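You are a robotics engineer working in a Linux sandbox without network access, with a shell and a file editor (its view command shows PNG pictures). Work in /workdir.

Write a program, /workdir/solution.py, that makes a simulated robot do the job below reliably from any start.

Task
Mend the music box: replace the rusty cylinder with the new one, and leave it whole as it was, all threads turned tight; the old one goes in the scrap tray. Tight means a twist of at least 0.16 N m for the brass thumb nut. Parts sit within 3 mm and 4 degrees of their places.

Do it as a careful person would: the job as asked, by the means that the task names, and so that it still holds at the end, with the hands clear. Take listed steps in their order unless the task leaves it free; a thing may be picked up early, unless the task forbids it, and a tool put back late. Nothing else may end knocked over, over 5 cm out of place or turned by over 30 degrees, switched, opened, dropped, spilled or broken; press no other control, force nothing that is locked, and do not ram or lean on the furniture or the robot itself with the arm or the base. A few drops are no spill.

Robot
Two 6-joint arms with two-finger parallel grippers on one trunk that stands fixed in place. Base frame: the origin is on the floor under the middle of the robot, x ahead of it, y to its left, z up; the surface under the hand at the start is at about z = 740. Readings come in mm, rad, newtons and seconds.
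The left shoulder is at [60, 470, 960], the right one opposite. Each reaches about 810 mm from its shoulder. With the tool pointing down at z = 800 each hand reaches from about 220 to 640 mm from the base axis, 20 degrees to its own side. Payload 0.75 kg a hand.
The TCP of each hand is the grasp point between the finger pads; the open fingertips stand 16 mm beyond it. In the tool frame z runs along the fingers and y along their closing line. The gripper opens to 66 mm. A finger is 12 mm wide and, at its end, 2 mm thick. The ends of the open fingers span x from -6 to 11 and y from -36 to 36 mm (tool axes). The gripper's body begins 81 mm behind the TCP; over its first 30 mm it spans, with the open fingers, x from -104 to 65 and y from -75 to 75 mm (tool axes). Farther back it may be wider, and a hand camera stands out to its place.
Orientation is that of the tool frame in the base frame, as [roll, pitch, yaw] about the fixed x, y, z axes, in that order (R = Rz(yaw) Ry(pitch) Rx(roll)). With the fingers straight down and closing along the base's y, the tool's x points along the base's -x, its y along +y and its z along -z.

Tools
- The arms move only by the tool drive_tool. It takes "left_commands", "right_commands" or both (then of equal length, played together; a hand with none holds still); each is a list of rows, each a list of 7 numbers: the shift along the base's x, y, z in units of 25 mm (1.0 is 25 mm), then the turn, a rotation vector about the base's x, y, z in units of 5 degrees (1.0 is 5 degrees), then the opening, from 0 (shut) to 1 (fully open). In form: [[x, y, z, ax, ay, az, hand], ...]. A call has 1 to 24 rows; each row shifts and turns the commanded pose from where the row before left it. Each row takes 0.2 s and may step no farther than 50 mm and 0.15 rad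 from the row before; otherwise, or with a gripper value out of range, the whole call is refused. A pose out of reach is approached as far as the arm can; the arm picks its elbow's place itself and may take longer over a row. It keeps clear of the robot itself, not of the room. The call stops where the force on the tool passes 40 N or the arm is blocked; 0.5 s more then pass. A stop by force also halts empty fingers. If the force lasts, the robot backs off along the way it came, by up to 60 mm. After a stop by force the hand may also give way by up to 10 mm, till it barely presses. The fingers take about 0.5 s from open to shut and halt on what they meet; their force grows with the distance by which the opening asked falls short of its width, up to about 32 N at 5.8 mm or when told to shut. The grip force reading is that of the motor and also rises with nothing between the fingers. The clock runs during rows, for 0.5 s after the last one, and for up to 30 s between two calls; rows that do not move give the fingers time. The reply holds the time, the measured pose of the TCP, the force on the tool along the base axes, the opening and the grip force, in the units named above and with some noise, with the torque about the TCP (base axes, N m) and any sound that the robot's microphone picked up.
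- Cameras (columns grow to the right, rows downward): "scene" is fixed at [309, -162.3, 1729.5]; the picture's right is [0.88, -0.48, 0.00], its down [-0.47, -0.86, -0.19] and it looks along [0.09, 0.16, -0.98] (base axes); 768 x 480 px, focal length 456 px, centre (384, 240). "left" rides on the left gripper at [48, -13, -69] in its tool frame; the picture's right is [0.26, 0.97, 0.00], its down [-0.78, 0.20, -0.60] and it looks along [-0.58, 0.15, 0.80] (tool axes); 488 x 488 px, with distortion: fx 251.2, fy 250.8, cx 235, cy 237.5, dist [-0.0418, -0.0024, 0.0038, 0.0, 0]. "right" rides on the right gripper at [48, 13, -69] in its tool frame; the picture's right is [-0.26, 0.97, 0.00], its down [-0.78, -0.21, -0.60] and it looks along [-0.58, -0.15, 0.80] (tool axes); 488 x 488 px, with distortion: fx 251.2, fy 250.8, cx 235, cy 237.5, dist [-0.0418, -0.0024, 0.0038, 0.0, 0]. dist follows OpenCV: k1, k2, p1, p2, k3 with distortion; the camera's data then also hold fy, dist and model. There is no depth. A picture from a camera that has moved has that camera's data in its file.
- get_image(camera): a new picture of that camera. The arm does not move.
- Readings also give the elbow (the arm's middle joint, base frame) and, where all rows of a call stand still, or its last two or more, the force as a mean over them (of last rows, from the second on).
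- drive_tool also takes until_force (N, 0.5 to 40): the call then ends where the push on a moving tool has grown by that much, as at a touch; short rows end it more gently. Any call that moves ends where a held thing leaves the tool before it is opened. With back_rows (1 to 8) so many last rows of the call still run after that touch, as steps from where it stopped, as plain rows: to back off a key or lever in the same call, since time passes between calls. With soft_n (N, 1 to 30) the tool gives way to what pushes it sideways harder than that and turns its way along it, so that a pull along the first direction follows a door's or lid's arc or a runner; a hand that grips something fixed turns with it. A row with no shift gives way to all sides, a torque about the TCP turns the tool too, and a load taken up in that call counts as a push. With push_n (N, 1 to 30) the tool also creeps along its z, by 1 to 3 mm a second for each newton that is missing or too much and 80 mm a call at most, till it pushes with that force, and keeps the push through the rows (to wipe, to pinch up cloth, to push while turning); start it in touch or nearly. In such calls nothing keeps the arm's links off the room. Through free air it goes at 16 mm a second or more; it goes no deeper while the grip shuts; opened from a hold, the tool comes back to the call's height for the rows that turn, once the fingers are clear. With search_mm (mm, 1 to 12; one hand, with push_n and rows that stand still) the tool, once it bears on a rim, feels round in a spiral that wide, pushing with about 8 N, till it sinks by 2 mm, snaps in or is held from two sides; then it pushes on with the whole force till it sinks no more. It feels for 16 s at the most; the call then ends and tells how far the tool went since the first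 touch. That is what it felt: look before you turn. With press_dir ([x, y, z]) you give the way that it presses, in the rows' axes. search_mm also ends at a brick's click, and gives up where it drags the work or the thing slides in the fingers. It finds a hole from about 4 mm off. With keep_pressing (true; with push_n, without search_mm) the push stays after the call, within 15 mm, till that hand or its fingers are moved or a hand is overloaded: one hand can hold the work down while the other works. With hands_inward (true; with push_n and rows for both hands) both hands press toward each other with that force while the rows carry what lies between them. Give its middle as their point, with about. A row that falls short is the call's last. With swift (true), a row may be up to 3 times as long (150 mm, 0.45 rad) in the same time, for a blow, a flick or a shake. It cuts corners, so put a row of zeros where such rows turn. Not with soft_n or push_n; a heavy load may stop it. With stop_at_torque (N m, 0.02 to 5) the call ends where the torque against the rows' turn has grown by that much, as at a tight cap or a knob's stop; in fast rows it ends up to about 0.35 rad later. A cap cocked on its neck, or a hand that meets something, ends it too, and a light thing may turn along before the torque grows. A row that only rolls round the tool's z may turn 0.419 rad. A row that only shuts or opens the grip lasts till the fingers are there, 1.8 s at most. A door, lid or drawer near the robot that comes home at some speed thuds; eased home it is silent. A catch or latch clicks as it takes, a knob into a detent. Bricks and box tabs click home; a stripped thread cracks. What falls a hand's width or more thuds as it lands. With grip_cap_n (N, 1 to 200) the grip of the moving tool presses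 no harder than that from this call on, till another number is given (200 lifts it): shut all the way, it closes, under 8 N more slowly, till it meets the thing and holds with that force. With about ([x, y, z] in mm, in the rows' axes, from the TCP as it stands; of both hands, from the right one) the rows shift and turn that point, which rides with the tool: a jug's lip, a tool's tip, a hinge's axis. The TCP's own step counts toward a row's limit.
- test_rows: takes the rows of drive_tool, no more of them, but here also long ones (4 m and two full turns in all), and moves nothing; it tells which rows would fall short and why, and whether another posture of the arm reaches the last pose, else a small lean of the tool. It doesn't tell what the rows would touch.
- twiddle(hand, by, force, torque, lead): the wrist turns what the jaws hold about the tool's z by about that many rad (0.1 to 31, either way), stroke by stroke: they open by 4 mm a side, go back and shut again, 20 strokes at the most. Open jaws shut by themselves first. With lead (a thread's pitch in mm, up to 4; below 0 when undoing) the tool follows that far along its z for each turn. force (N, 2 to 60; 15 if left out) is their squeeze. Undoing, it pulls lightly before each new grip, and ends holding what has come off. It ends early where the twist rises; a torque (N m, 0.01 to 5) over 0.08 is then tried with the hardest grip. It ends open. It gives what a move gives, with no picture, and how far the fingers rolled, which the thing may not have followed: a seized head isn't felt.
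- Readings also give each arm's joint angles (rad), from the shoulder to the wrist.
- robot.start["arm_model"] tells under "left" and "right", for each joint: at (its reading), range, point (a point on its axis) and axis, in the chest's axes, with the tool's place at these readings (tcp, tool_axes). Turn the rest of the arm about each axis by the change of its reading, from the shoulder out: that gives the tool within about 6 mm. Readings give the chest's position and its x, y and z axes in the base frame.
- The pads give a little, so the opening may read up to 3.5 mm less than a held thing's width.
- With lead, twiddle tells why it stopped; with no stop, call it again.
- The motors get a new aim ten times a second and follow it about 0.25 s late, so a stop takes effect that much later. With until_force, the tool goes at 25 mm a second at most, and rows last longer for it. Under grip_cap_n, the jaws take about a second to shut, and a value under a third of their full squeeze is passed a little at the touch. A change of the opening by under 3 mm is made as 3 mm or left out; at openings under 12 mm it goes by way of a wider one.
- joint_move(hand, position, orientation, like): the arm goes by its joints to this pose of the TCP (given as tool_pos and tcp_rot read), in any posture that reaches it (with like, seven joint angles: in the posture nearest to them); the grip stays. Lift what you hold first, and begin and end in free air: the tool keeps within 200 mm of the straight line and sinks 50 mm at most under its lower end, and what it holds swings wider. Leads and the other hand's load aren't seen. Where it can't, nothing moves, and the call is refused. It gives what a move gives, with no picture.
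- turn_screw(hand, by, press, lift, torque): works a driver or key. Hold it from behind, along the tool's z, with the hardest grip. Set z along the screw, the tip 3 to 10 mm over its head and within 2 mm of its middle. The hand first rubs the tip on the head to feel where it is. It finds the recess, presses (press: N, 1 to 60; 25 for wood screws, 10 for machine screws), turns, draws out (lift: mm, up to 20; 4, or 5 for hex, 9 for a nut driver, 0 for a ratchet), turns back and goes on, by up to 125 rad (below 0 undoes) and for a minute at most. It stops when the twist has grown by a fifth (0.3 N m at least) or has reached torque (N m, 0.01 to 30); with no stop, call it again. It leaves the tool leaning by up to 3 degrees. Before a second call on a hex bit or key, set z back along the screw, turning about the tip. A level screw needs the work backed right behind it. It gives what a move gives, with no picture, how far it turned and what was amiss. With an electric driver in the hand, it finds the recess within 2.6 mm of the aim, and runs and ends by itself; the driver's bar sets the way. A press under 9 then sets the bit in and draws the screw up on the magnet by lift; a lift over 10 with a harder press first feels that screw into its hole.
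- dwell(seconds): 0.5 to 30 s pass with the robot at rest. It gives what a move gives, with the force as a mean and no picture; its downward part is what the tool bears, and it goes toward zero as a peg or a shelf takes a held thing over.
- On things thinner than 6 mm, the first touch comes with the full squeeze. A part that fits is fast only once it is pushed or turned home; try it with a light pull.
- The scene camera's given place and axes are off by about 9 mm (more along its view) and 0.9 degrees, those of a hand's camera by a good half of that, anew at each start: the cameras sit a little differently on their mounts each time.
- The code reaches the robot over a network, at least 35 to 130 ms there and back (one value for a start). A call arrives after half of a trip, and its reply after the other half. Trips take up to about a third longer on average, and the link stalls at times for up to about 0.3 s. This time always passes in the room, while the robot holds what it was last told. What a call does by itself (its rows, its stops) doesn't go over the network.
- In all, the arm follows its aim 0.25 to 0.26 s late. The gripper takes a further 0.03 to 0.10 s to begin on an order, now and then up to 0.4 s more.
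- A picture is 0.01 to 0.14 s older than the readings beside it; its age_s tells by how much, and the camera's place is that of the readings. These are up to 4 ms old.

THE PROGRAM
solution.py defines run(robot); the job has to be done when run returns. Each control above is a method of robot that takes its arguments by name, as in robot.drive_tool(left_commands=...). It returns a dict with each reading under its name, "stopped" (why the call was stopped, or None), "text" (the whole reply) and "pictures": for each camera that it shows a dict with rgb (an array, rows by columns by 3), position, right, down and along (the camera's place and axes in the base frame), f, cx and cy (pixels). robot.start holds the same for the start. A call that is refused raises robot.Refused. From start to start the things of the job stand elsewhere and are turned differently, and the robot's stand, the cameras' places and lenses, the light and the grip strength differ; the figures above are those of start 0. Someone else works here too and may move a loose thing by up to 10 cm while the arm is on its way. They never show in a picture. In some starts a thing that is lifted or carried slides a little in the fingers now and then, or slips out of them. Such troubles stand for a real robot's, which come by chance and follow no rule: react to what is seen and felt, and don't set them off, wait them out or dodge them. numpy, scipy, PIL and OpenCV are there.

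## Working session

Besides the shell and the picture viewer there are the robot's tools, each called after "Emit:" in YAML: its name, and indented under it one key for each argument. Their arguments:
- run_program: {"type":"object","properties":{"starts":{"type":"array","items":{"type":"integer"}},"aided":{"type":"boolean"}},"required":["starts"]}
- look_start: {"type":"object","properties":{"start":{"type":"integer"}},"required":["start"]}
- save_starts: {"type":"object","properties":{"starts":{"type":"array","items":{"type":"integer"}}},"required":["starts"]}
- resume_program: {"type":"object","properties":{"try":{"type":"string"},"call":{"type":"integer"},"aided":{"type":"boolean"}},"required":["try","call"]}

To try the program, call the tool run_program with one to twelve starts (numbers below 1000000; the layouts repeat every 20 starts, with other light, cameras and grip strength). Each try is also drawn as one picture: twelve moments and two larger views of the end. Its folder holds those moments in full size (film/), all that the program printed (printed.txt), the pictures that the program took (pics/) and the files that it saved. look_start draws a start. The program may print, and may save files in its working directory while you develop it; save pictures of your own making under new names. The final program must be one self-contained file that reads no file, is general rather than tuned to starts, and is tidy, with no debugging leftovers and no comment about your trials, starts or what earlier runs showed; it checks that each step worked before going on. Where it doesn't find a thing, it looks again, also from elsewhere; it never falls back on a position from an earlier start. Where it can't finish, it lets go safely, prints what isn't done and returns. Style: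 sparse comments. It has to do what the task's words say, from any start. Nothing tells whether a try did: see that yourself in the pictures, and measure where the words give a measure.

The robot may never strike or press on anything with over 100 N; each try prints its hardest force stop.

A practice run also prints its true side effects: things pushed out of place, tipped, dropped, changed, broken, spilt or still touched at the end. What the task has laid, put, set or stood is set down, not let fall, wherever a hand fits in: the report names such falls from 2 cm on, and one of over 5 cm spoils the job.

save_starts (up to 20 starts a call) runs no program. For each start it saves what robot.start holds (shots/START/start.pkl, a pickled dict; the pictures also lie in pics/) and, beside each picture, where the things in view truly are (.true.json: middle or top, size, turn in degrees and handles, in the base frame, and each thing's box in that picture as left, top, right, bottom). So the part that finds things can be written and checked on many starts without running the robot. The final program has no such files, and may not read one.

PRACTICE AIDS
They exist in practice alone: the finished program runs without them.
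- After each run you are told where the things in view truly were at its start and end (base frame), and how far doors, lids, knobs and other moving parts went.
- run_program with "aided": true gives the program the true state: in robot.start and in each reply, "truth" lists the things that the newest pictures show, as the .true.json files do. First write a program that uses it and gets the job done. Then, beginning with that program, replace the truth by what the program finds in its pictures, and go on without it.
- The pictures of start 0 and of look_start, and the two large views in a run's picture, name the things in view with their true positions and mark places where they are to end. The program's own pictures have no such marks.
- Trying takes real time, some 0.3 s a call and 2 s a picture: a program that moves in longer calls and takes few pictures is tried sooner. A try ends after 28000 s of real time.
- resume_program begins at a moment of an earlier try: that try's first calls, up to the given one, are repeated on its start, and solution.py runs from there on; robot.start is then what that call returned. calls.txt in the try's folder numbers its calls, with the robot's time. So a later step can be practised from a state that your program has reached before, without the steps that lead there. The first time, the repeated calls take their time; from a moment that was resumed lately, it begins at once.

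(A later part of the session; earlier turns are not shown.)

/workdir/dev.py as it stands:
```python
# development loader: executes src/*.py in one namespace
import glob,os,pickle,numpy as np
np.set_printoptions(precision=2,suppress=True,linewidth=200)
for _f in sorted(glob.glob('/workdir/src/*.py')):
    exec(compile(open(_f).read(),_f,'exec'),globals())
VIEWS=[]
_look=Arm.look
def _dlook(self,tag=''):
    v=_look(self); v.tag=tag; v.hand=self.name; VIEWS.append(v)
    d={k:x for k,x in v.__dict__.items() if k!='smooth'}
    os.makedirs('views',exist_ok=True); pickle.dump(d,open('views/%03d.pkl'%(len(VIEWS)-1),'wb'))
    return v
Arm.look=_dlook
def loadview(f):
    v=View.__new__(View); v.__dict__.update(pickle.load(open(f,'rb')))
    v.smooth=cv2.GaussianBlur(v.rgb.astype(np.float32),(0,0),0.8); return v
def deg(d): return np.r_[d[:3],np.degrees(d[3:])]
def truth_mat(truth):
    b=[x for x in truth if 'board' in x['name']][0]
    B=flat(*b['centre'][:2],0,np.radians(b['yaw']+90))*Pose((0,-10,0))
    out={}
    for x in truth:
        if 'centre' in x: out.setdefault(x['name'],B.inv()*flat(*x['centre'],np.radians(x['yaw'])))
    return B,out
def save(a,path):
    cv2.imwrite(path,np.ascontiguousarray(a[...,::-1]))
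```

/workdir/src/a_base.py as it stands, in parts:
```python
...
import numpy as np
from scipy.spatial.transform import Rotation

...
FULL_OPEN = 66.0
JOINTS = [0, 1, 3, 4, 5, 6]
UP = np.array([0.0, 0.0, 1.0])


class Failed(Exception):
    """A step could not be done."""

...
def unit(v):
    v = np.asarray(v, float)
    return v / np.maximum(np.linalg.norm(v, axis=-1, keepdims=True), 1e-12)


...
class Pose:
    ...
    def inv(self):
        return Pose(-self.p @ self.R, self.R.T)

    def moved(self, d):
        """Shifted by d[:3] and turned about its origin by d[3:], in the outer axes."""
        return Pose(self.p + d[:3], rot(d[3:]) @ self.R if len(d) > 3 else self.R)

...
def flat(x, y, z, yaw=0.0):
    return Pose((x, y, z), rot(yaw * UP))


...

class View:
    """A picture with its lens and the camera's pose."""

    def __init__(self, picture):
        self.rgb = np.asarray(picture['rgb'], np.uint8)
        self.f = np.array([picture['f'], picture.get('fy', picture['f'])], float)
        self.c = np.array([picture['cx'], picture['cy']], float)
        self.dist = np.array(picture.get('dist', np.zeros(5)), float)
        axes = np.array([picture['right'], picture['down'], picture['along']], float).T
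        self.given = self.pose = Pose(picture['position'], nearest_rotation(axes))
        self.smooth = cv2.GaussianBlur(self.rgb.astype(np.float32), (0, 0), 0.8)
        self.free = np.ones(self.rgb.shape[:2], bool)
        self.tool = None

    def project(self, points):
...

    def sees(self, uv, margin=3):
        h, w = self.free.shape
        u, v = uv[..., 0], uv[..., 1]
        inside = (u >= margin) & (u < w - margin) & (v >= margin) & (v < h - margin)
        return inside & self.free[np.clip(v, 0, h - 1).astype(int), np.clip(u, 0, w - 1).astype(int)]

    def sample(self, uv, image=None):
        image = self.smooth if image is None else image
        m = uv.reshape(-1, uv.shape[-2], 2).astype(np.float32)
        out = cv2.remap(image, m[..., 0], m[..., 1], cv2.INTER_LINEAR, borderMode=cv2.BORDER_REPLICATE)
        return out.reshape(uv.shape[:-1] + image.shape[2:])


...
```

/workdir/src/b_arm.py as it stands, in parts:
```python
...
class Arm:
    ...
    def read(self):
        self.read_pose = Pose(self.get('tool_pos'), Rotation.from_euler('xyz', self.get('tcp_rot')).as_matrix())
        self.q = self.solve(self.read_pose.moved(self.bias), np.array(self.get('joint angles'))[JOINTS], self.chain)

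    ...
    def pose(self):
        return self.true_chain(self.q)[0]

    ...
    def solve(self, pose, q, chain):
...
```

View /workdir/v/o1.png

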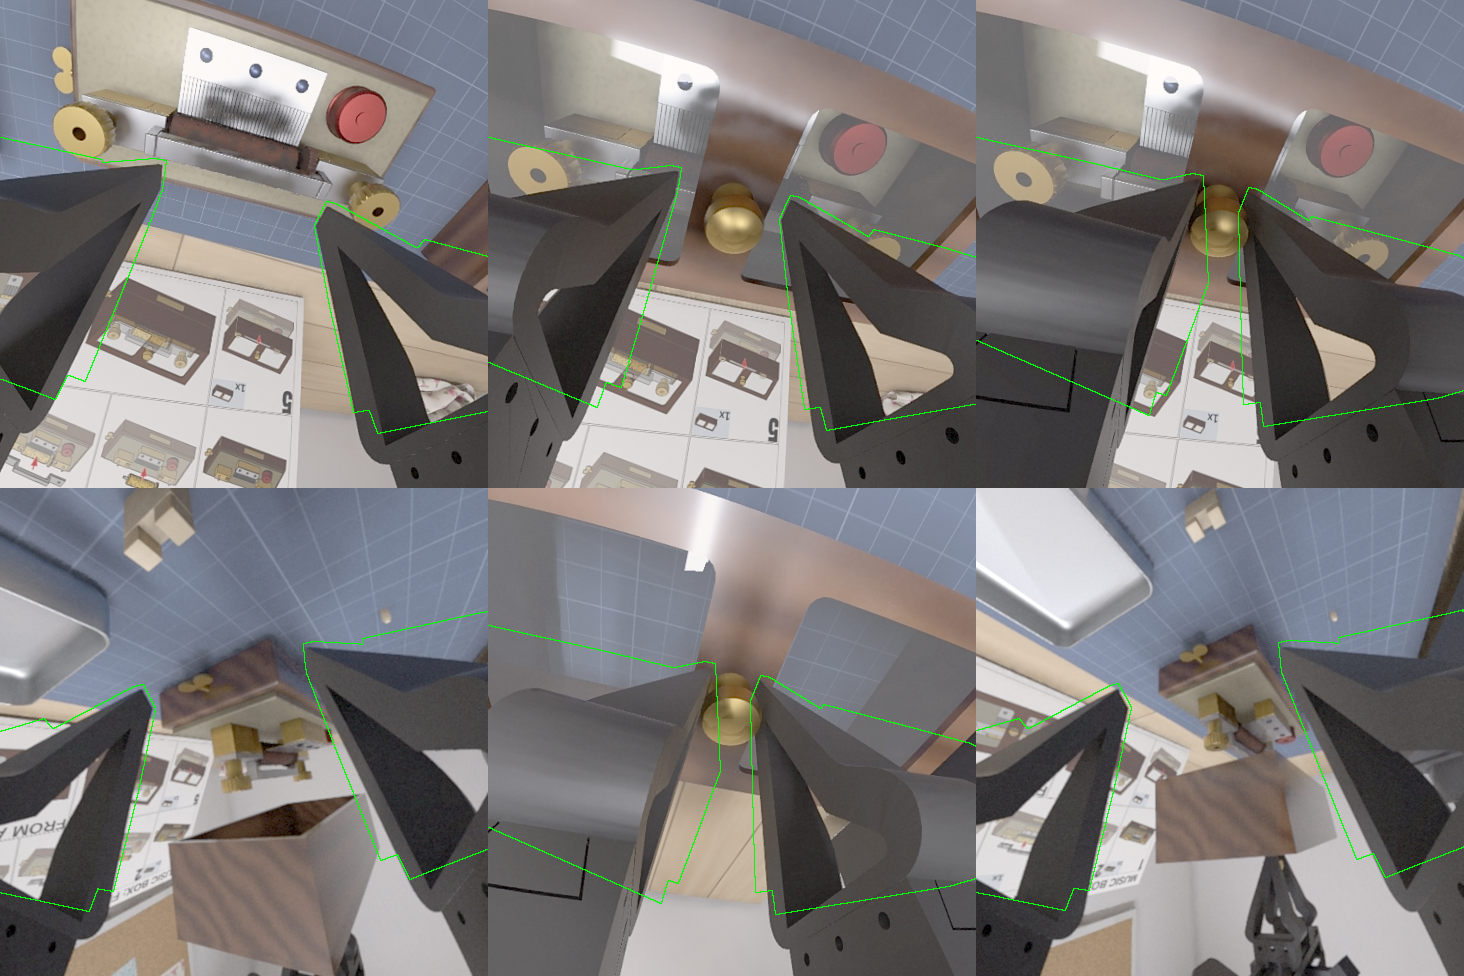

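```bash
cd /workdir; cat > src/c_sight.py <<'E'
class Shape:
    """A part in its own axes: convex solids that hide things, and the edges it is known by."""

    def __init__(self):
        self.solids, self.points, self.tangents, self.flanks = [], [], [], []

    def solid(self, corners):
        self.solids.append(np.unique(ConvexHull(corners).equations.round(6), axis=0))
        return self

    def line(self, a, b, gap=2.0):
        a, b = np.array(a, float), np.array(b, float)
        n = max(int(np.linalg.norm(b - a) / gap), 2)
        self.points += list(a + (b - a) * ((np.arange(n) + 0.5) / n)[:, None])
        self.tangents += [unit(b - a)] * n
        return self

    def frame(self, xs, ys, z, cut=0.5, gap=2.0):
        for x in xs:
            self.line((x, ys[0] + cut, z), (x, ys[1] - cut, z), gap)
        for y in ys:
            self.line((xs[0] + cut, y, z), (xs[1] - cut, y, z), gap)
        return self

    def block(self, xs, ys, zs, gap=2.0, foot=False):
        self.solid(list(itertools.product(xs, ys, zs))).frame(xs, ys, zs[1], gap=gap)
        for x, y in itertools.product(xs, ys):
            self.line((x, y, zs[0] + 0.5), (x, y, zs[1] - 0.5), gap)
        return self.frame(xs, ys, zs[0], gap=gap) if foot else self

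    def ring(self, centre, radius, axis=2, gap=1.5):
        out = spokes(axis, max(int(2 * np.pi * radius / gap), 12))
        self.points += list(centre + radius * out)
        self.tangents += list(np.cross(np.eye(3)[axis], out))
        return self

    def drum(self, a, b, radius, ends=(0, 1), gap=1.5):
        a, b = np.array(a, float), np.array(b, float)
        axis = np.abs(b - a).argmax()
        self.solid(np.vstack([a + radius * spokes(axis, 16), b + radius * spokes(axis, 16)]))
        self.flanks.append((a, b, radius, gap))
        for end in ends:
            self.ring((a, b)[end], radius, axis, gap)
        return self

    def edges(self, eye):
        """Edge points and their directions, as seen from eye."""
        flanks = Shape()
        for a, b, radius, gap in self.flanks:
            axis = unit(b - a)
            out = eye - a - axis * ((eye - a) @ axis)
            k = radius / np.linalg.norm(out)
            for side in (1, -1) if k < 0.9 else ():
                d = radius * (k * unit(out) + side * np.sqrt(1 - k * k) * np.cross(axis, unit(out)))
                flanks.line(a + d, b + d, gap)
        return np.array(self.points + flanks.points), np.array(self.tangents + flanks.tangents)

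    def hides(self, points, eye, margin=-0.25):
        hidden = np.zeros(len(points), bool)
        for faces in self.solids:
            start = points @ faces[:, :3].T + faces[:, 3] - margin
            rate = (eye - points) @ faces[:, :3].T
            t = -start / np.where(np.abs(rate) < 1e-9, 1e-9, rate)
            hidden |= np.where(rate <= -1e-9, t, 0).max(1) < np.minimum(np.where(rate > -1e-9, t, 1).min(1), 1)
        return hidden


def spokes(axis, n):
    a = 2 * np.pi * np.arange(n) / n
    return np.roll(np.c_[np.zeros(n), np.cos(a), np.sin(a)], axis, 1)


def fingers(opening):
    shape = Shape()
    for corners in finger_corners(opening):
        shape.solid(corners)
    return shape


class Sighting:
    """The visible edges of a part in one view, with the picture's contrast across each."""

    def __init__(self, view, shape, pose, others, reach):
        eye = view.pose.p
        points, tangents = shape.edges(pose.inv()(eye))
        world = pose(points)
        uv = view.project(world)
        keep = view.contains(uv, 4) & (unit(world - eye) @ view.pose.R[:, 2] > 0.45)
        keep[keep] = ~shape.hides(points[keep], pose.inv()(eye))
        for other, where, margin in [(s, p, -0.25) for s, p in others] + [(fingers(view.opening), view.tool, 0.3)]:
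            keep[keep] = ~other.hides(where.inv()(world[keep]), where.inv()(eye), margin)
        self.view, self.points, self.uv = view, points[keep], uv[keep]
        along = view.project(pose(self.points + 0.1 * tangents[keep])) - self.uv
        self.normals = unit(along[:, ::-1] * [-1, 1])
        self.steps = np.arange(-reach, reach + 0.01, 0.5)
        self.contrast = np.zeros((len(self.points), len(self.steps)))
        if len(self.points):
            across = self.uv[:, None] + np.arange(-reach - 1.5, reach + 1.51, 0.5)[:, None] * self.normals[:, None]
            profile = sum(view.sample(across + k * unit(along)[:, None], view.tones) for k in (-1.5, 0, 1.5)) / 3
            step = (profile[:, 6:] + profile[:, 5:-1] + profile[:, 4:-2]
                    - profile[:, :-6] - profile[:, 1:-5] - profile[:, 2:-4]) / 3
            self.contrast = np.linalg.norm(step, axis=2) * view.contains(across[:, 3:-3], 1)

    def offsets(self, pose):
        return ((self.view.project(pose(self.points)) - self.uv) * self.normals).sum(1)

    def slopes(self, pose):
        at = self.offsets(pose)
        return np.stack([(self.offsets(pose.moved(d * 1e-3)) - at) * 1e3 for d in np.eye(6)], 1)

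    def peaks(self):
        c = self.contrast
        left, mid, right = c[:, :-2], c[:, 1:-1], c[:, 2:]
        is_peak = (mid > left) & (mid >= right) & (mid > 0.06)
        where = self.steps[1:-1] + 0.25 * (left - right) / np.minimum(left - 2 * mid + right, -1e-6)
        return where, is_peak * mid / (mid + 0.15)


class Fit:
    """A part's pose as matched to its edges in some views, with how well it matches."""

    def __init__(self, views, shape, guess, spread, others=(), axes=None):
        """spread: how far the guess may be off, in x, y, z and about them (the given or the outer axes)."""
        basis = np.kron(np.eye(2), np.eye(3) if axes is None else axes) * np.array(spread, float)
        basis = basis[:, np.array(spread) > 0]
        self.pose, self.share, self.count = guess, 0.0, 0
        x = self.search(views, shape, others, basis)
        for widths in ((2.0, 1.5, 1.2), (1.0, 0.8, 0.8)):
            self.pose = guess.moved(basis @ x)
            seen = [Sighting(view, shape, self.pose, others, 4) for view in views]
            where, strength = [np.vstack(a) for a in zip(*[s.peaks() for s in seen])]
            J, x0 = np.vstack([s.slopes(self.pose) for s in seen]) @ basis, x.copy()
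            for width in np.repeat(widths, 3):
                e = where - (J @ (x - x0))[:, None]
                w = strength * np.exp(-0.5 * (e / width) ** 2)
                w /= w.sum(1, keepdims=True) + 0.25
                info = J.T @ (J * w.sum(1)[:, None]) + np.eye(len(x))
                x = x + np.linalg.solve(info, J.T @ (w * e).sum(1) - x)
        self.pose = guess.moved(basis @ x)
        self.hits = (strength * np.exp(-0.5 * (e / 0.8) ** 2)).max(1, initial=0)
        self.count, self.share = len(e), self.hits.sum() / max(len(e), 10)
        self.sd = np.sqrt(np.diag(basis @ np.linalg.inv(info) @ basis.T))

    def search(self, views, shape, others, basis):
        """Tries poses all over the spread, closing in on the best."""
        seen = [Sighting(view, shape, self.pose, others, 1) for view in views]
        J = np.vstack([s.slopes(self.pose) for s in seen]) @ basis
        n = basis.shape[1]
        if len(J) < 10:
            return np.zeros(n)
        reach = int(np.clip(1.5 * np.linalg.norm(J, axis=1).max(), 4, 60))
        contrast = np.vstack([Sighting(view, shape, self.pose, others, reach).contrast for view in views])
        every = max(len(J) // 250, 1)
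        contrast, J = (contrast / (contrast + 0.2))[::every].astype(np.float32), J[::every]
        rng, rows = np.random.default_rng(0), np.arange(len(J))
        xs = np.vstack([np.zeros(n), rng.uniform(-1.2, 1.2, (1500, n))])
        for size in (0.25, 0.12, 0.06, 0.03, 0):
            blurred = cv2.GaussianBlur(contrast, (0, 0), max(size * reach / 2, 1.0), sigmaY=0.01)
            index = np.clip(np.round(2 * (xs @ J.T + reach)).astype(int), 0, 4 * reach)
            score = blurred[rows, index].mean(1) - 0.01 * (xs ** 2).sum(1)
            best = xs[np.argsort(-score)[:20]]
            xs = np.vstack([best, (best + size * rng.normal(size=(30, 20, n)) * 0.7).reshape(-1, n)])
        return best[0]
E
python3 - <<'E'
import re
s=open('/workdir/src/a_base.py').read()
s=s.replace("from scipy.spatial.transform import Rotation","from scipy.spatial import ConvexHull\nfrom scipy.spatial.transform import Rotation")
s=s.replace("""UP = np.array([0.0, 0.0, 1.0])
""","""UP = np.array([0.0, 0.0, 1.0])
FINGER = [(-2, 0, 16), (9, 0, 16), (-2, 3, 16), (9, 3, 16), (-10, 0, -20), (11, 0, -5), (12.5, 10, -5),
          (-12, 4, -50), (18, 3, -50), (18, 32, -45), (-12, 32, -45)]
KNUCKLE = list(itertools.product((-12, 19), (4, 60), (-33, -57))) + [(25, 4, -45), (25, 60, -45)]
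""")
s=s.replace('''class View:
''','''def finger_corners(opening):
    return [(np.array(part, float) + [0, opening / 2, 0]) * [1, side, 1]
            for side in (1, -1) for part in (FINGER, KNUCKLE)]


class View:
''')
s=s.replace('''        self.free = np.ones(self.rgb.shape[:2], bool)
        self.tool = None
''','''        self.tones = np.log(self.smooth + 20)
        self.free = np.ones(self.rgb.shape[:2], bool)
        self.tool, self.opening = None, FULL_OPEN

    def mask_fingers(self):
        mask = np.zeros(self.free.shape, np.uint8)
        for corners in finger_corners(self.opening):
            uv = self.project(self.tool((corners[:, None] + corners).reshape(-1, 3) / 2))
            cv2.fillConvexPoly(mask, cv2.convexHull(uv.astype(np.int32)), 1)
        self.free = cv2.dilate(mask, np.ones((7, 7), np.uint8)) == 0
''')
s=s.replace('''    def sees(self, uv, margin=3):
        h, w = self.free.shape
        u, v = uv[..., 0], uv[..., 1]
        inside = (u >= margin) & (u < w - margin) & (v >= margin) & (v < h - margin)
        return inside & self.free[np.clip(v, 0, h - 1).astype(int), np.clip(u, 0, w - 1).astype(int)]
''','''    def contains(self, uv, margin=3):
        return np.all((uv >= margin) & (uv < np.array(self.free.shape[::-1]) - margin), axis=-1)

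    def sees(self, uv):
        h, w = self.free.shape
        return self.contains(uv) & self.free[np.clip(uv[..., 1], 0, h - 1).astype(int),
                                             np.clip(uv[..., 0], 0, w - 1).astype(int)]
''')
open('/workdir/src/a_base.py','w').write(s)
s=open('/workdir/dev.py').read()
s=s.replace("if k!='smooth'}","if k not in ('smooth','tones','free')}")
s=s.replace("(0,0),0.8); return v","(0,0),0.8); v.tones=np.log(v.smooth+20); v.free=np.ones(v.rgb.shape[:2],bool); v.mask_fingers(); return v")
s+='''
def overlay(v,items,scale=2,crop=None,gamma=0.7):
    im=cv2.resize((255*(v.rgb/255.)**gamma).astype(np.uint8),None,fx=scale,fy=scale,interpolation=cv2.INTER_CUBIC)
    allp=[]
    for i,(sh,po) in enumerate(items):
        s=Sighting(v,sh,po,items[:i]+items[i+1:],1)
        for u in (s.uv+0.5)*scale-0.5:
            cv2.circle(im,(int(round(u[0]*16)),int(round(u[1]*16))),12,[(0,255,0),(255,0,255),(0,255,255),(255,0,0)][i%4],-1,cv2.LINE_AA,4)
    if crop is not None:
        c=(v.project(crop[0])*scale).astype(int); h=crop[1]
        im=cv2.copyMakeBorder(im,h,h,h,h,0); c=np.clip(c,0,488*scale); im=im[c[1]:c[1]+2*h,c[0]:c[0]+2*h]
    return im
def sheet(ims,cols,path='/workdir/v/o1.png'):
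    ims=list(ims)+[np.zeros_like(ims[0])]*(-len(ims)%cols)
    save(np.vstack([np.hstack(ims[i:i+cols]) for i in range(0,len(ims),cols)]),path)
'''
open('/workdir/dev.py','w').write(s)
E
cat >> meas.py <<'E'
def fit_params(builder,p0,views,pose,others=(),names=None,its=6,sd=2.0):
    """builder(p)->Shape ; least squares on the shape's numbers"""
    p=np.array(p0,float)
    for it in range(its):
        Js=[];W=[];S=[]
        sh=builder(p)
        for v in views:
            po=pose(v) if callable(pose) else pose
            s=Sighting(v,sh,po,others,4)
            if not len(s.points): continue
            eye=po.inv()(v.pose.p); P,_=sh.edges(eye)
            idx=[np.argmin(np.abs(P-q).sum(1)) for q in s.points]
            J=[]
            for k in range(len(p)):
                for h in (1e-3,-1e-3):
                    q=p.copy(); q[k]+=h; P2,_=builder(q).edges(eye)
                    if len(P2)==len(P): break
                J.append(((v.project(po(P2[idx]))-s.uv)*s.normals).sum(1)/h if len(P2)==len(P) else np.zeros(len(idx)))
            Js.append(np.array(J).T); w,st=s.peaks(); W.append(w); S.append(st)
        J=np.vstack(Js);W=np.vstack(W);S=np.vstack(S); x=np.zeros(len(p))
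        for width in np.repeat([2.5,1.5] if it<its-2 else [1,.8],4):
            e=W-(J@x)[:,None]; w=S*np.exp(-.5*(e/width)**2); w/=w.sum(1,keepdims=True)+.25
            info=J.T@(J*w.sum(1)[:,None])+np.eye(len(p))/sd**2
            x=x+np.linalg.solve(info,J.T@(w*e).sum(1)-(p+x-p0)/sd**2)
        p+=x
    print('share',(S*np.exp(-.5*(e/.8)**2)).max(1).mean())
    if names: print(' '.join('%s=%.2f(%.2f)'%a for a in zip(names.split(),p,np.sqrt(np.diag(np.linalg.inv(info))))))
    return p
E
cat > t1.py <<'E'
from meas import *
V={i:loadview('runs/006_start5/views/%03d.pkl'%i) for i in range(26)}
vs=[V[i] for i in range(18,26)]
def nut(p):
    return Shape().drum((0,0,p[0]),(0,0,p[1]),p[2],(1,)).ring(np.array([0,0,p[1]]),p[3],gap=1).drum((0,0,823),(0,0,p[0]),p[4],(0,))
F=flat(42.44,50.54,0,-1.5184)
N=[]
for x in (-82,82):
    f=Fit(vs,nut([838,850,13,3.5,7]),F*Pose((x,12,0)),[4,4,2,0,0,0]); print(f.pose.p,F.inv()(f.pose.p),f.share,f.count,f.sd)
    N.append(f.pose)
    p=fit_params(nut,[838,850,13,3.5,7],vs,Pose((*f.pose.p[:2],0)),names='z0 z1 r hole neck')
d=N[1].p-N[0].p; yaw=np.arctan2(d[1],d[0]); F=flat(*((N[0].p+N[1].p)/2)[:2],0,yaw)*Pose((0,-12,0)); print(F.p,yaw,np.linalg.norm(d))
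sheet([overlay(v,[(nut(p),Pose((*n.p[:2],0))) for n in N],4,(n.p+[0,0,838],200)) for v,n in ((V[19],N[1]),(V[22],N[0]),(V[23],N[0]),(V[24],N[0]),(V[21],N[0]),(V[25],N[1]))],3)
E
time python3 t1.py
```

```text
[ 52.   133.    -0.27] [-81.85  13.86  -0.27] 0.47836167978768934 755 [0.04 0.05 0.05 0.   0.   0.  ]Traceback (most recent call last):
  File "/workdir/t1.py", line 11, in <module>
    p=fit_params(nut,[838,850,13,3.5,7],vs,Pose((*f.pose.p[:2],0)),names='z0 z1 r hole neck')
  File "/workdir/meas.py", line 33, in fit_params
    po=pose(v) if callable(pose) else pose
       ~~~~^^^
  File "/workdir/src/a_base.py", line 54, in __call__
    return np.asarray(points, float) @ self.R.T + self.p
           ~~~~~~~~~~^^^^^^^^^^^^^^^
TypeError: float() argument must be a string or a real number, not 'View'

real	0m0.546s
user	0m0.729s
sys	0m0.088s
```

View /workdir/v/o1.png

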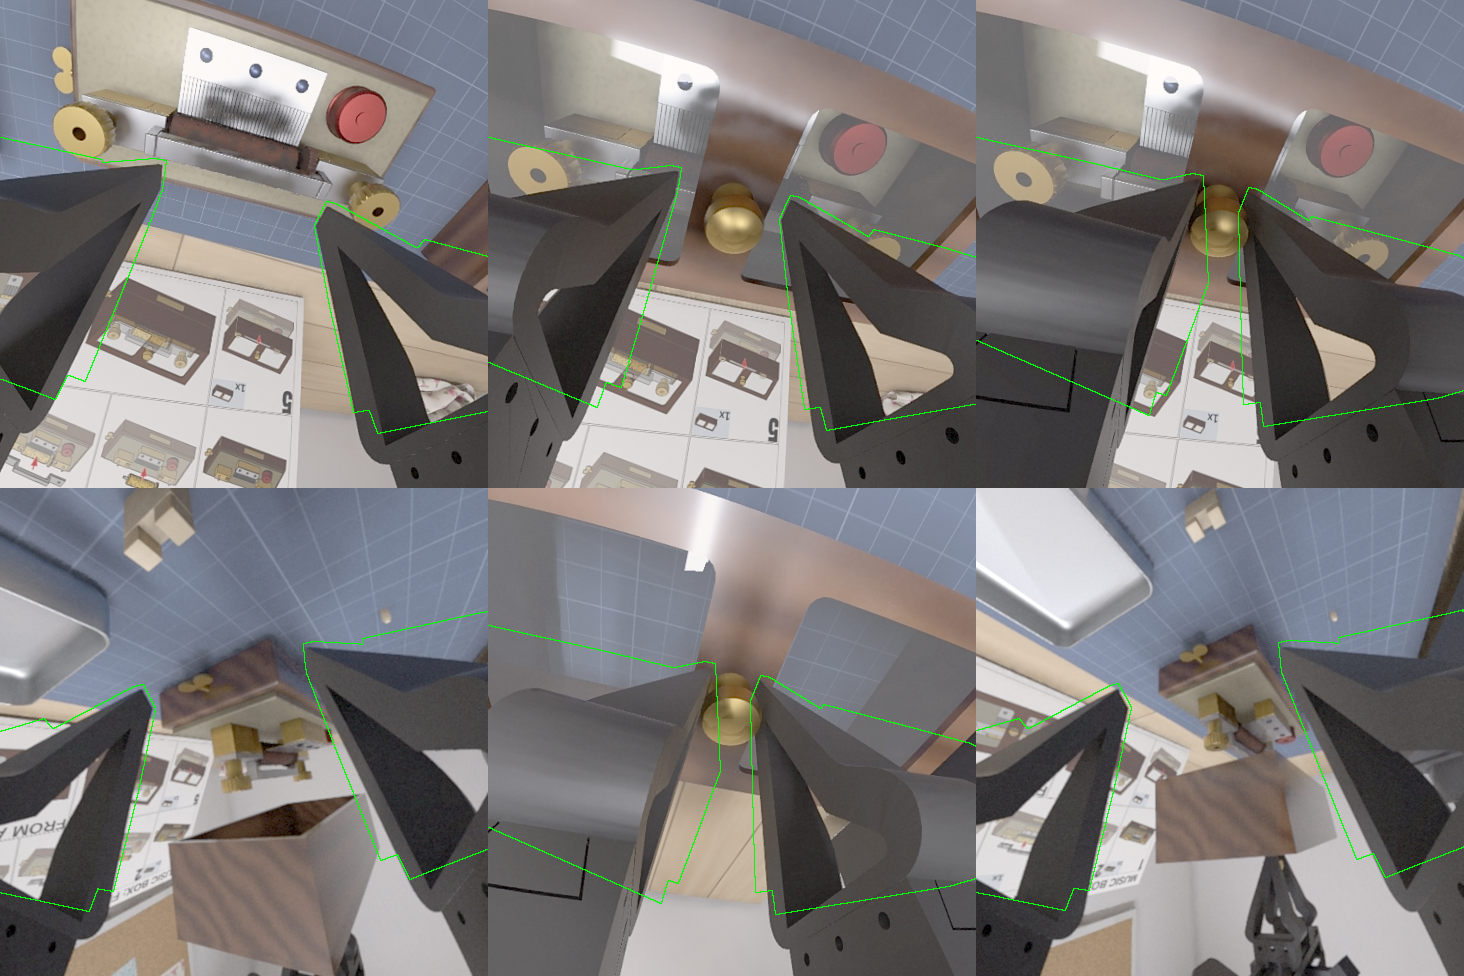

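```bash
cd /workdir; sed -i 's/po=pose(v) if callable(pose) else pose/po=pose if isinstance(pose,Pose) else pose(v)/' meas.py; time python3 t1.py
```

```text
[ 52.   133.    -0.27] [-81.85  13.86  -0.27] 0.47836167978768934 755 [0.04 0.05 0.05 0.   0.   0.  ]
share 0.535244870018609
z0=838.00(2.00) z1=849.86(0.05) r=12.70(0.04) hole=2.94(0.07) neck=7.17(0.08)
[ 57.83 -30.43  -0.13] [81.67 11.12 -0.13] 0.4838536998104567 654 [0.04 0.07 0.09 0.   0.   0.  ]
share 0.5983840564238059
z0=838.00(2.00) z1=850.14(0.07) r=12.44(0.04) hole=2.82(0.07) neck=7.10(0.10)
[42.92 50.86  0.  ] -1.5351493897217585 163.53798395892008
real	0m1.369s
user	0m1.643s
sys	0m0.144s
```

View /workdir/v/o1.png

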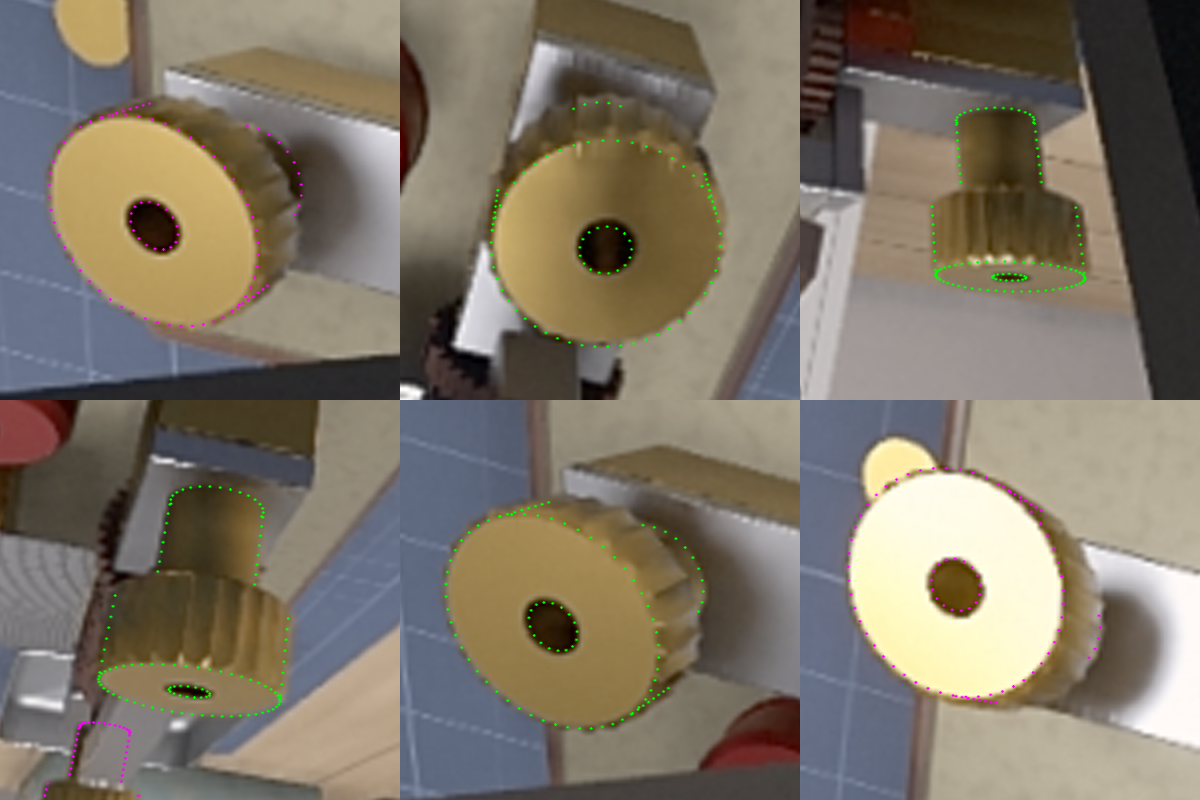

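```bash
cd /workdir; cat > t1.py <<'E'
from meas import *
V={i:loadview('runs/006_start5/views/%03d.pkl'%i) for i in range(26)}
vs=[V[i] for i in (18,19,20,21,22,23,24,25)]
NUT=Shape().drum((0,0,836),(0,0,850),12.5,(1,)).ring(np.array([0,0,850]),2.9,gap=1).drum((0,0,823),(0,0,836),7.1,(0,))
F=flat(42.92,50.86,0,-1.53515)
def case(p):
    s=Shape().block((-p[0],p[0]),(-p[1],p[1]),(746,p[2]),4,True).block((p[3],p[4]),(p[5],p[6]),(p[2],p[7]),4)
    s.block((p[8],p[9]),(p[10],p[11]),(p[12]-2,p[12])).block((p[8],p[9]),(p[10],-24),(p[7],p[12]-2))
    s.drum((p[13],p[14],p[7]),(p[13],p[14],p[15]),p[16])
    for k in (-1,0,1): s.ring(np.array([k*p[17]+p[18],p[19],p[12]+.5]),p[20],gap=1)
    for k in (-1,1): s.block(sorted((k*p[21],k*p[22])),(12-p[23],12+p[23]),(p[7],818),foot=True)
    return s
def bridge(p):
    s=Shape().block((-p[0],p[0]),(12-p[1],12+p[1]),(p[2],p[3]),foot=True)
    for k in (-1,1):
        s.block(sorted((k*p[4],k*p[5])),(12-p[6],12+p[6]),(p[7],p[8]),foot=True)
        s.block(sorted((k*p[9],k*p[0])),(12-p[1],12+p[1]),(p[8],p[3]))
    return s
def cyl(p):
    return Shape().drum((p[0],12,p[5]),(p[1],12,p[5]),p[2]).drum((p[3],12,p[5]),(p[4],12,p[5]),p[6])
pc=[120,60,785,-112,112,-52,52,791,-38,38,-45,0,816,-68,-28,808,15,27,0,-35,3.3,46,94,12]
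pb=[52,6,836,842,46,94,12,818,823,46]
py=[-39,42,12,-50,-45,815,15.5]
nuts=[(NUT,F*Pose((k*82,12,0))) for k in (-1,1)]
for it in range(2):
    pc=fit_params(case,pc,vs,F,nuts+[(bridge(pb),F),(cyl(py),F)],names='hx hy zb x0 x1 y0 y1 zp cx0 cx1 cy0 cy1 cz bx by bz br sdx sx sy sr px0 px1 pw')
    pb=fit_params(bridge,pb,vs,F,nuts+[(case(pc),F),(cyl(py),F)],names='hx hw z0 z1 f0 f1 fw fz0 fz1 post')
    py=fit_params(cyl,py,vs,F,nuts+[(case(pc),F),(bridge(pb),F)],names='x0 x1 r g0 g1 z gr')
items=[(case(pc),F),(bridge(pb),F),(cyl(py),F)]+nuts
sheet([overlay(V[i],items,3,(F((0,0,810)),400)) for i in (19,21,22,23)],2)
E
time python3 t1.py
```

```text
share 0.5144088838261478
hx=118.04(0.06) hy=59.65(0.04) zb=783.49(0.09) x0=-111.96(0.08) x1=111.92(0.13) y0=-51.68(0.06) y1=51.79(0.05) zp=791.20(0.07) cx0=-37.02(0.12) cx1=40.37(0.09) cy0=-43.52(0.04) cy1=-2.02(0.05) cz=816.74(0.05) bx=-65.85(0.05) by=-27.93(0.04) bz=808.05(0.09) br=16.05(0.03) sdx=26.94(0.09) sx=1.75(0.07) sy=-34.21(0.08) sr=0.01(0.05) px0=47.02(0.10) px1=93.51(0.12) pw=11.75(0.03)
share 0.5424553798021928
hx=52.93(0.05) hw=5.59(0.02) z0=833.42(0.10) z1=841.39(0.05) f0=47.17(0.09) f1=93.84(0.12) fw=11.72(0.03) fz0=818.34(0.14) fz1=822.51(0.09) post=47.63(0.06)
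share 0.454046634047343
x0=-40.10(0.08) x1=43.58(0.07) r=13.34(0.03) g0=-46.10(0.10) g1=-44.95(0.06) z=814.16(0.08) gr=15.61(0.06)
share 0.5449586351749356
hx=118.04(0.06) hy=59.65(0.04) zb=783.49(0.09) x0=-111.97(0.08) x1=111.93(0.13) y0=-51.68(0.06) y1=51.79(0.05) zp=791.19(0.07) cx0=-36.71(0.13) cx1=42.96(0.05) cy0=-43.87(0.04) cy1=-2.07(0.05) cz=815.25(0.05) bx=-65.84(0.05) by=-27.94(0.04) bz=808.05(0.09) br=16.05(0.03) sdx=27.05(0.09) sx=1.56(0.07) sy=-33.82(0.09) sr=0.00(0.05) px0=47.27(0.06) px1=93.52(0.11) pw=11.69(0.03)
share 0.5430593027540895
hx=52.94(0.05) hw=5.59(0.02) z0=833.42(0.10) z1=841.39(0.05) f0=47.13(0.07) f1=93.84(0.12) fw=11.72(0.03) fz0=818.34(0.14) fz1=822.52(0.09) post=47.61(0.06)
share 0.4890105202058234
x0=-40.10(0.08) x1=43.57(0.07) r=13.33(0.03) g0=-44.93(0.06) g1=-44.93(0.06) z=814.16(0.08) gr=15.75(0.05)
real	0m13.943s
user	0m15.244s
sys	0m0.182s
```

View /workdir/v/o1.png

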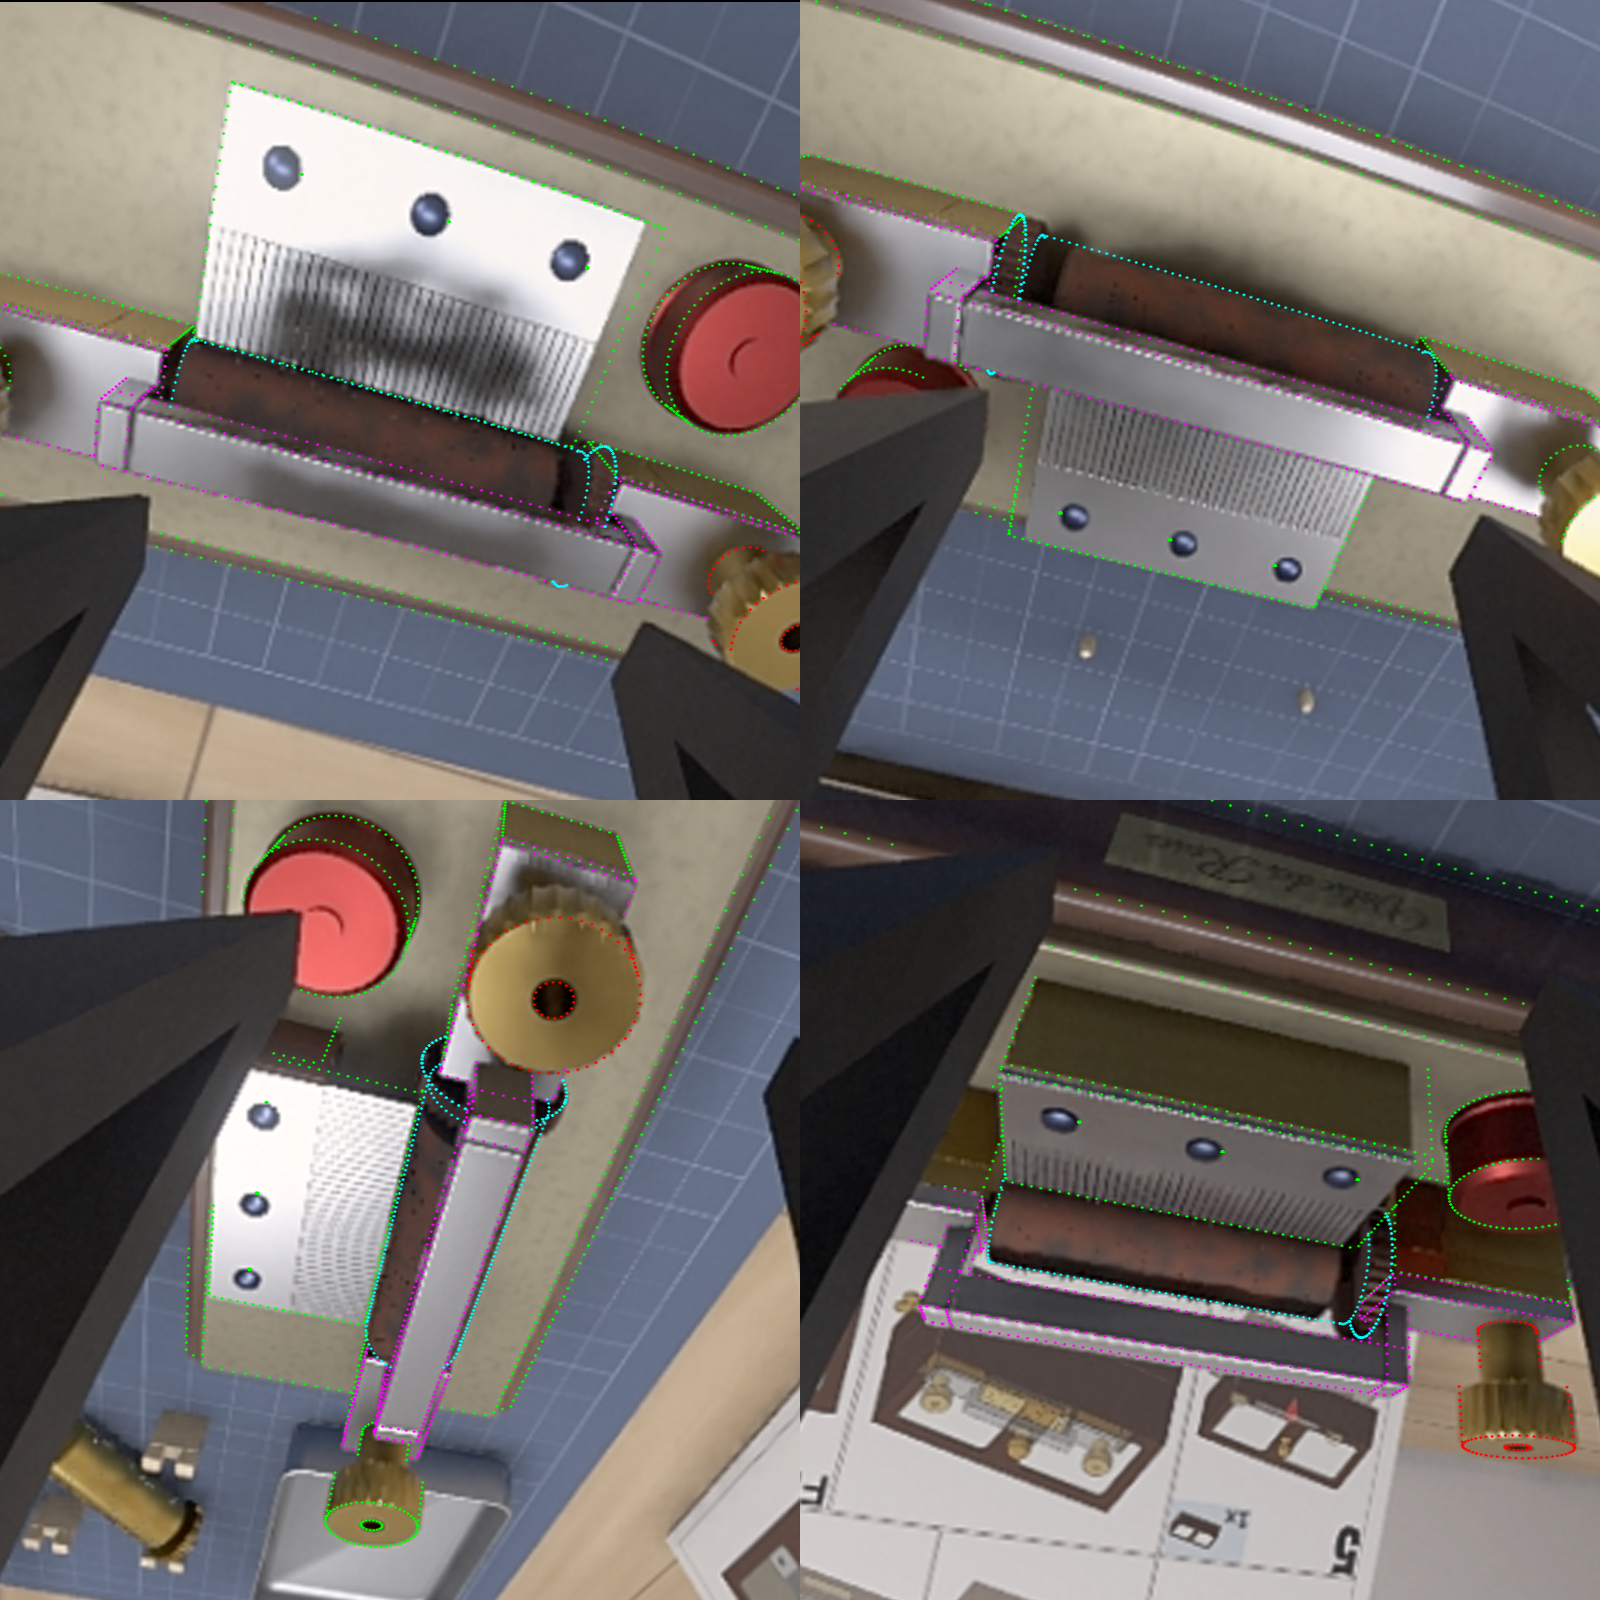

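```bash
cd /workdir; sed -i 's/^pc=.*/pc=[118,59.6,783.5,-112,112,-52,52,791,-33,43,-44,-2,815.3,-66,-28,808,16,27,5,-34,3.3,47,94,12]/; s/^py=.*/py=[-33.5,43.5,13,-45,-40,814.5,15.7]/; s/^for it in range(2)/for it in range(1)/' t1.py; cat >> t1.py <<'E'
def cover(p):
    s=Shape().block((-p[0],p[0]),(-p[1],p[1]),(785,p[2]),4,True)
    for k in (-1,1): s.frame(sorted((k*p[3],k*p[4])),(-p[5],p[5]),p[2],cut=7,gap=3)
    s.drum((0,0,p[6]),(0,0,p[7]),p[8],(1,),1)
    return s
vs=[V[i] for i in (0,1,2,3,4,5,6)]
p0=[119,59,856,14,105,45,869,876,10]
f=Fit(vs,cover(p0),F,[3,3,0,0,0,.03]); print(f.pose.p,f.pose.yaw,f.share)
p=fit_params(cover,p0,vs,f.pose,names='hx hy z w0 w1 wy k0 k1 kr')
sheet([overlay(V[i],[(cover(p),f.pose)],2,(F((0,0,860)),350)) for i in (1,4,3,6)],2)
E
python3 t1.py
```

```text
share 0.5917731348076575
hx=118.04(0.06) hy=59.66(0.04) zb=783.47(0.09) x0=-111.96(0.08) x1=111.92(0.13) y0=-51.68(0.06) y1=51.79(0.05) zp=791.20(0.07) cx0=-32.91(0.05) cx1=42.95(0.05) cy0=-43.87(0.04) cy1=-2.08(0.05) cz=815.29(0.04) bx=-65.84(0.05) by=-27.93(0.04) bz=808.05(0.09) br=16.06(0.03) sdx=27.00(0.06) sx=5.17(0.05) sy=-33.92(0.05) sr=3.37(0.04) px0=47.11(0.09) px1=93.58(0.12) pw=11.67(0.03)
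share 0.5429699907218584
hx=52.93(0.05) hw=5.59(0.02) z0=833.43(0.10) z1=841.39(0.05) f0=47.13(0.07) f1=93.85(0.12) fw=11.72(0.03) fz0=818.40(0.14) fz1=822.50(0.09) post=47.61(0.06)
share 0.5545455438982685
x0=-33.41(0.08) x1=43.59(0.07) r=13.26(0.03) g0=-44.99(0.06) g1=-40.06(0.06) z=814.14(0.08) gr=15.54(0.05)
[43.34 51.03  0.  ] -1.5320366631341584 0.2938245923165537
share 0.6083089892370037
hx=119.20(0.07) hy=59.15(0.03) z=854.92(0.04) w0=16.05(0.04) w1=104.03(0.07) wy=44.04(0.03) k0=869.00(2.00) k1=876.56(0.07) kr=10.02(0.03)
```

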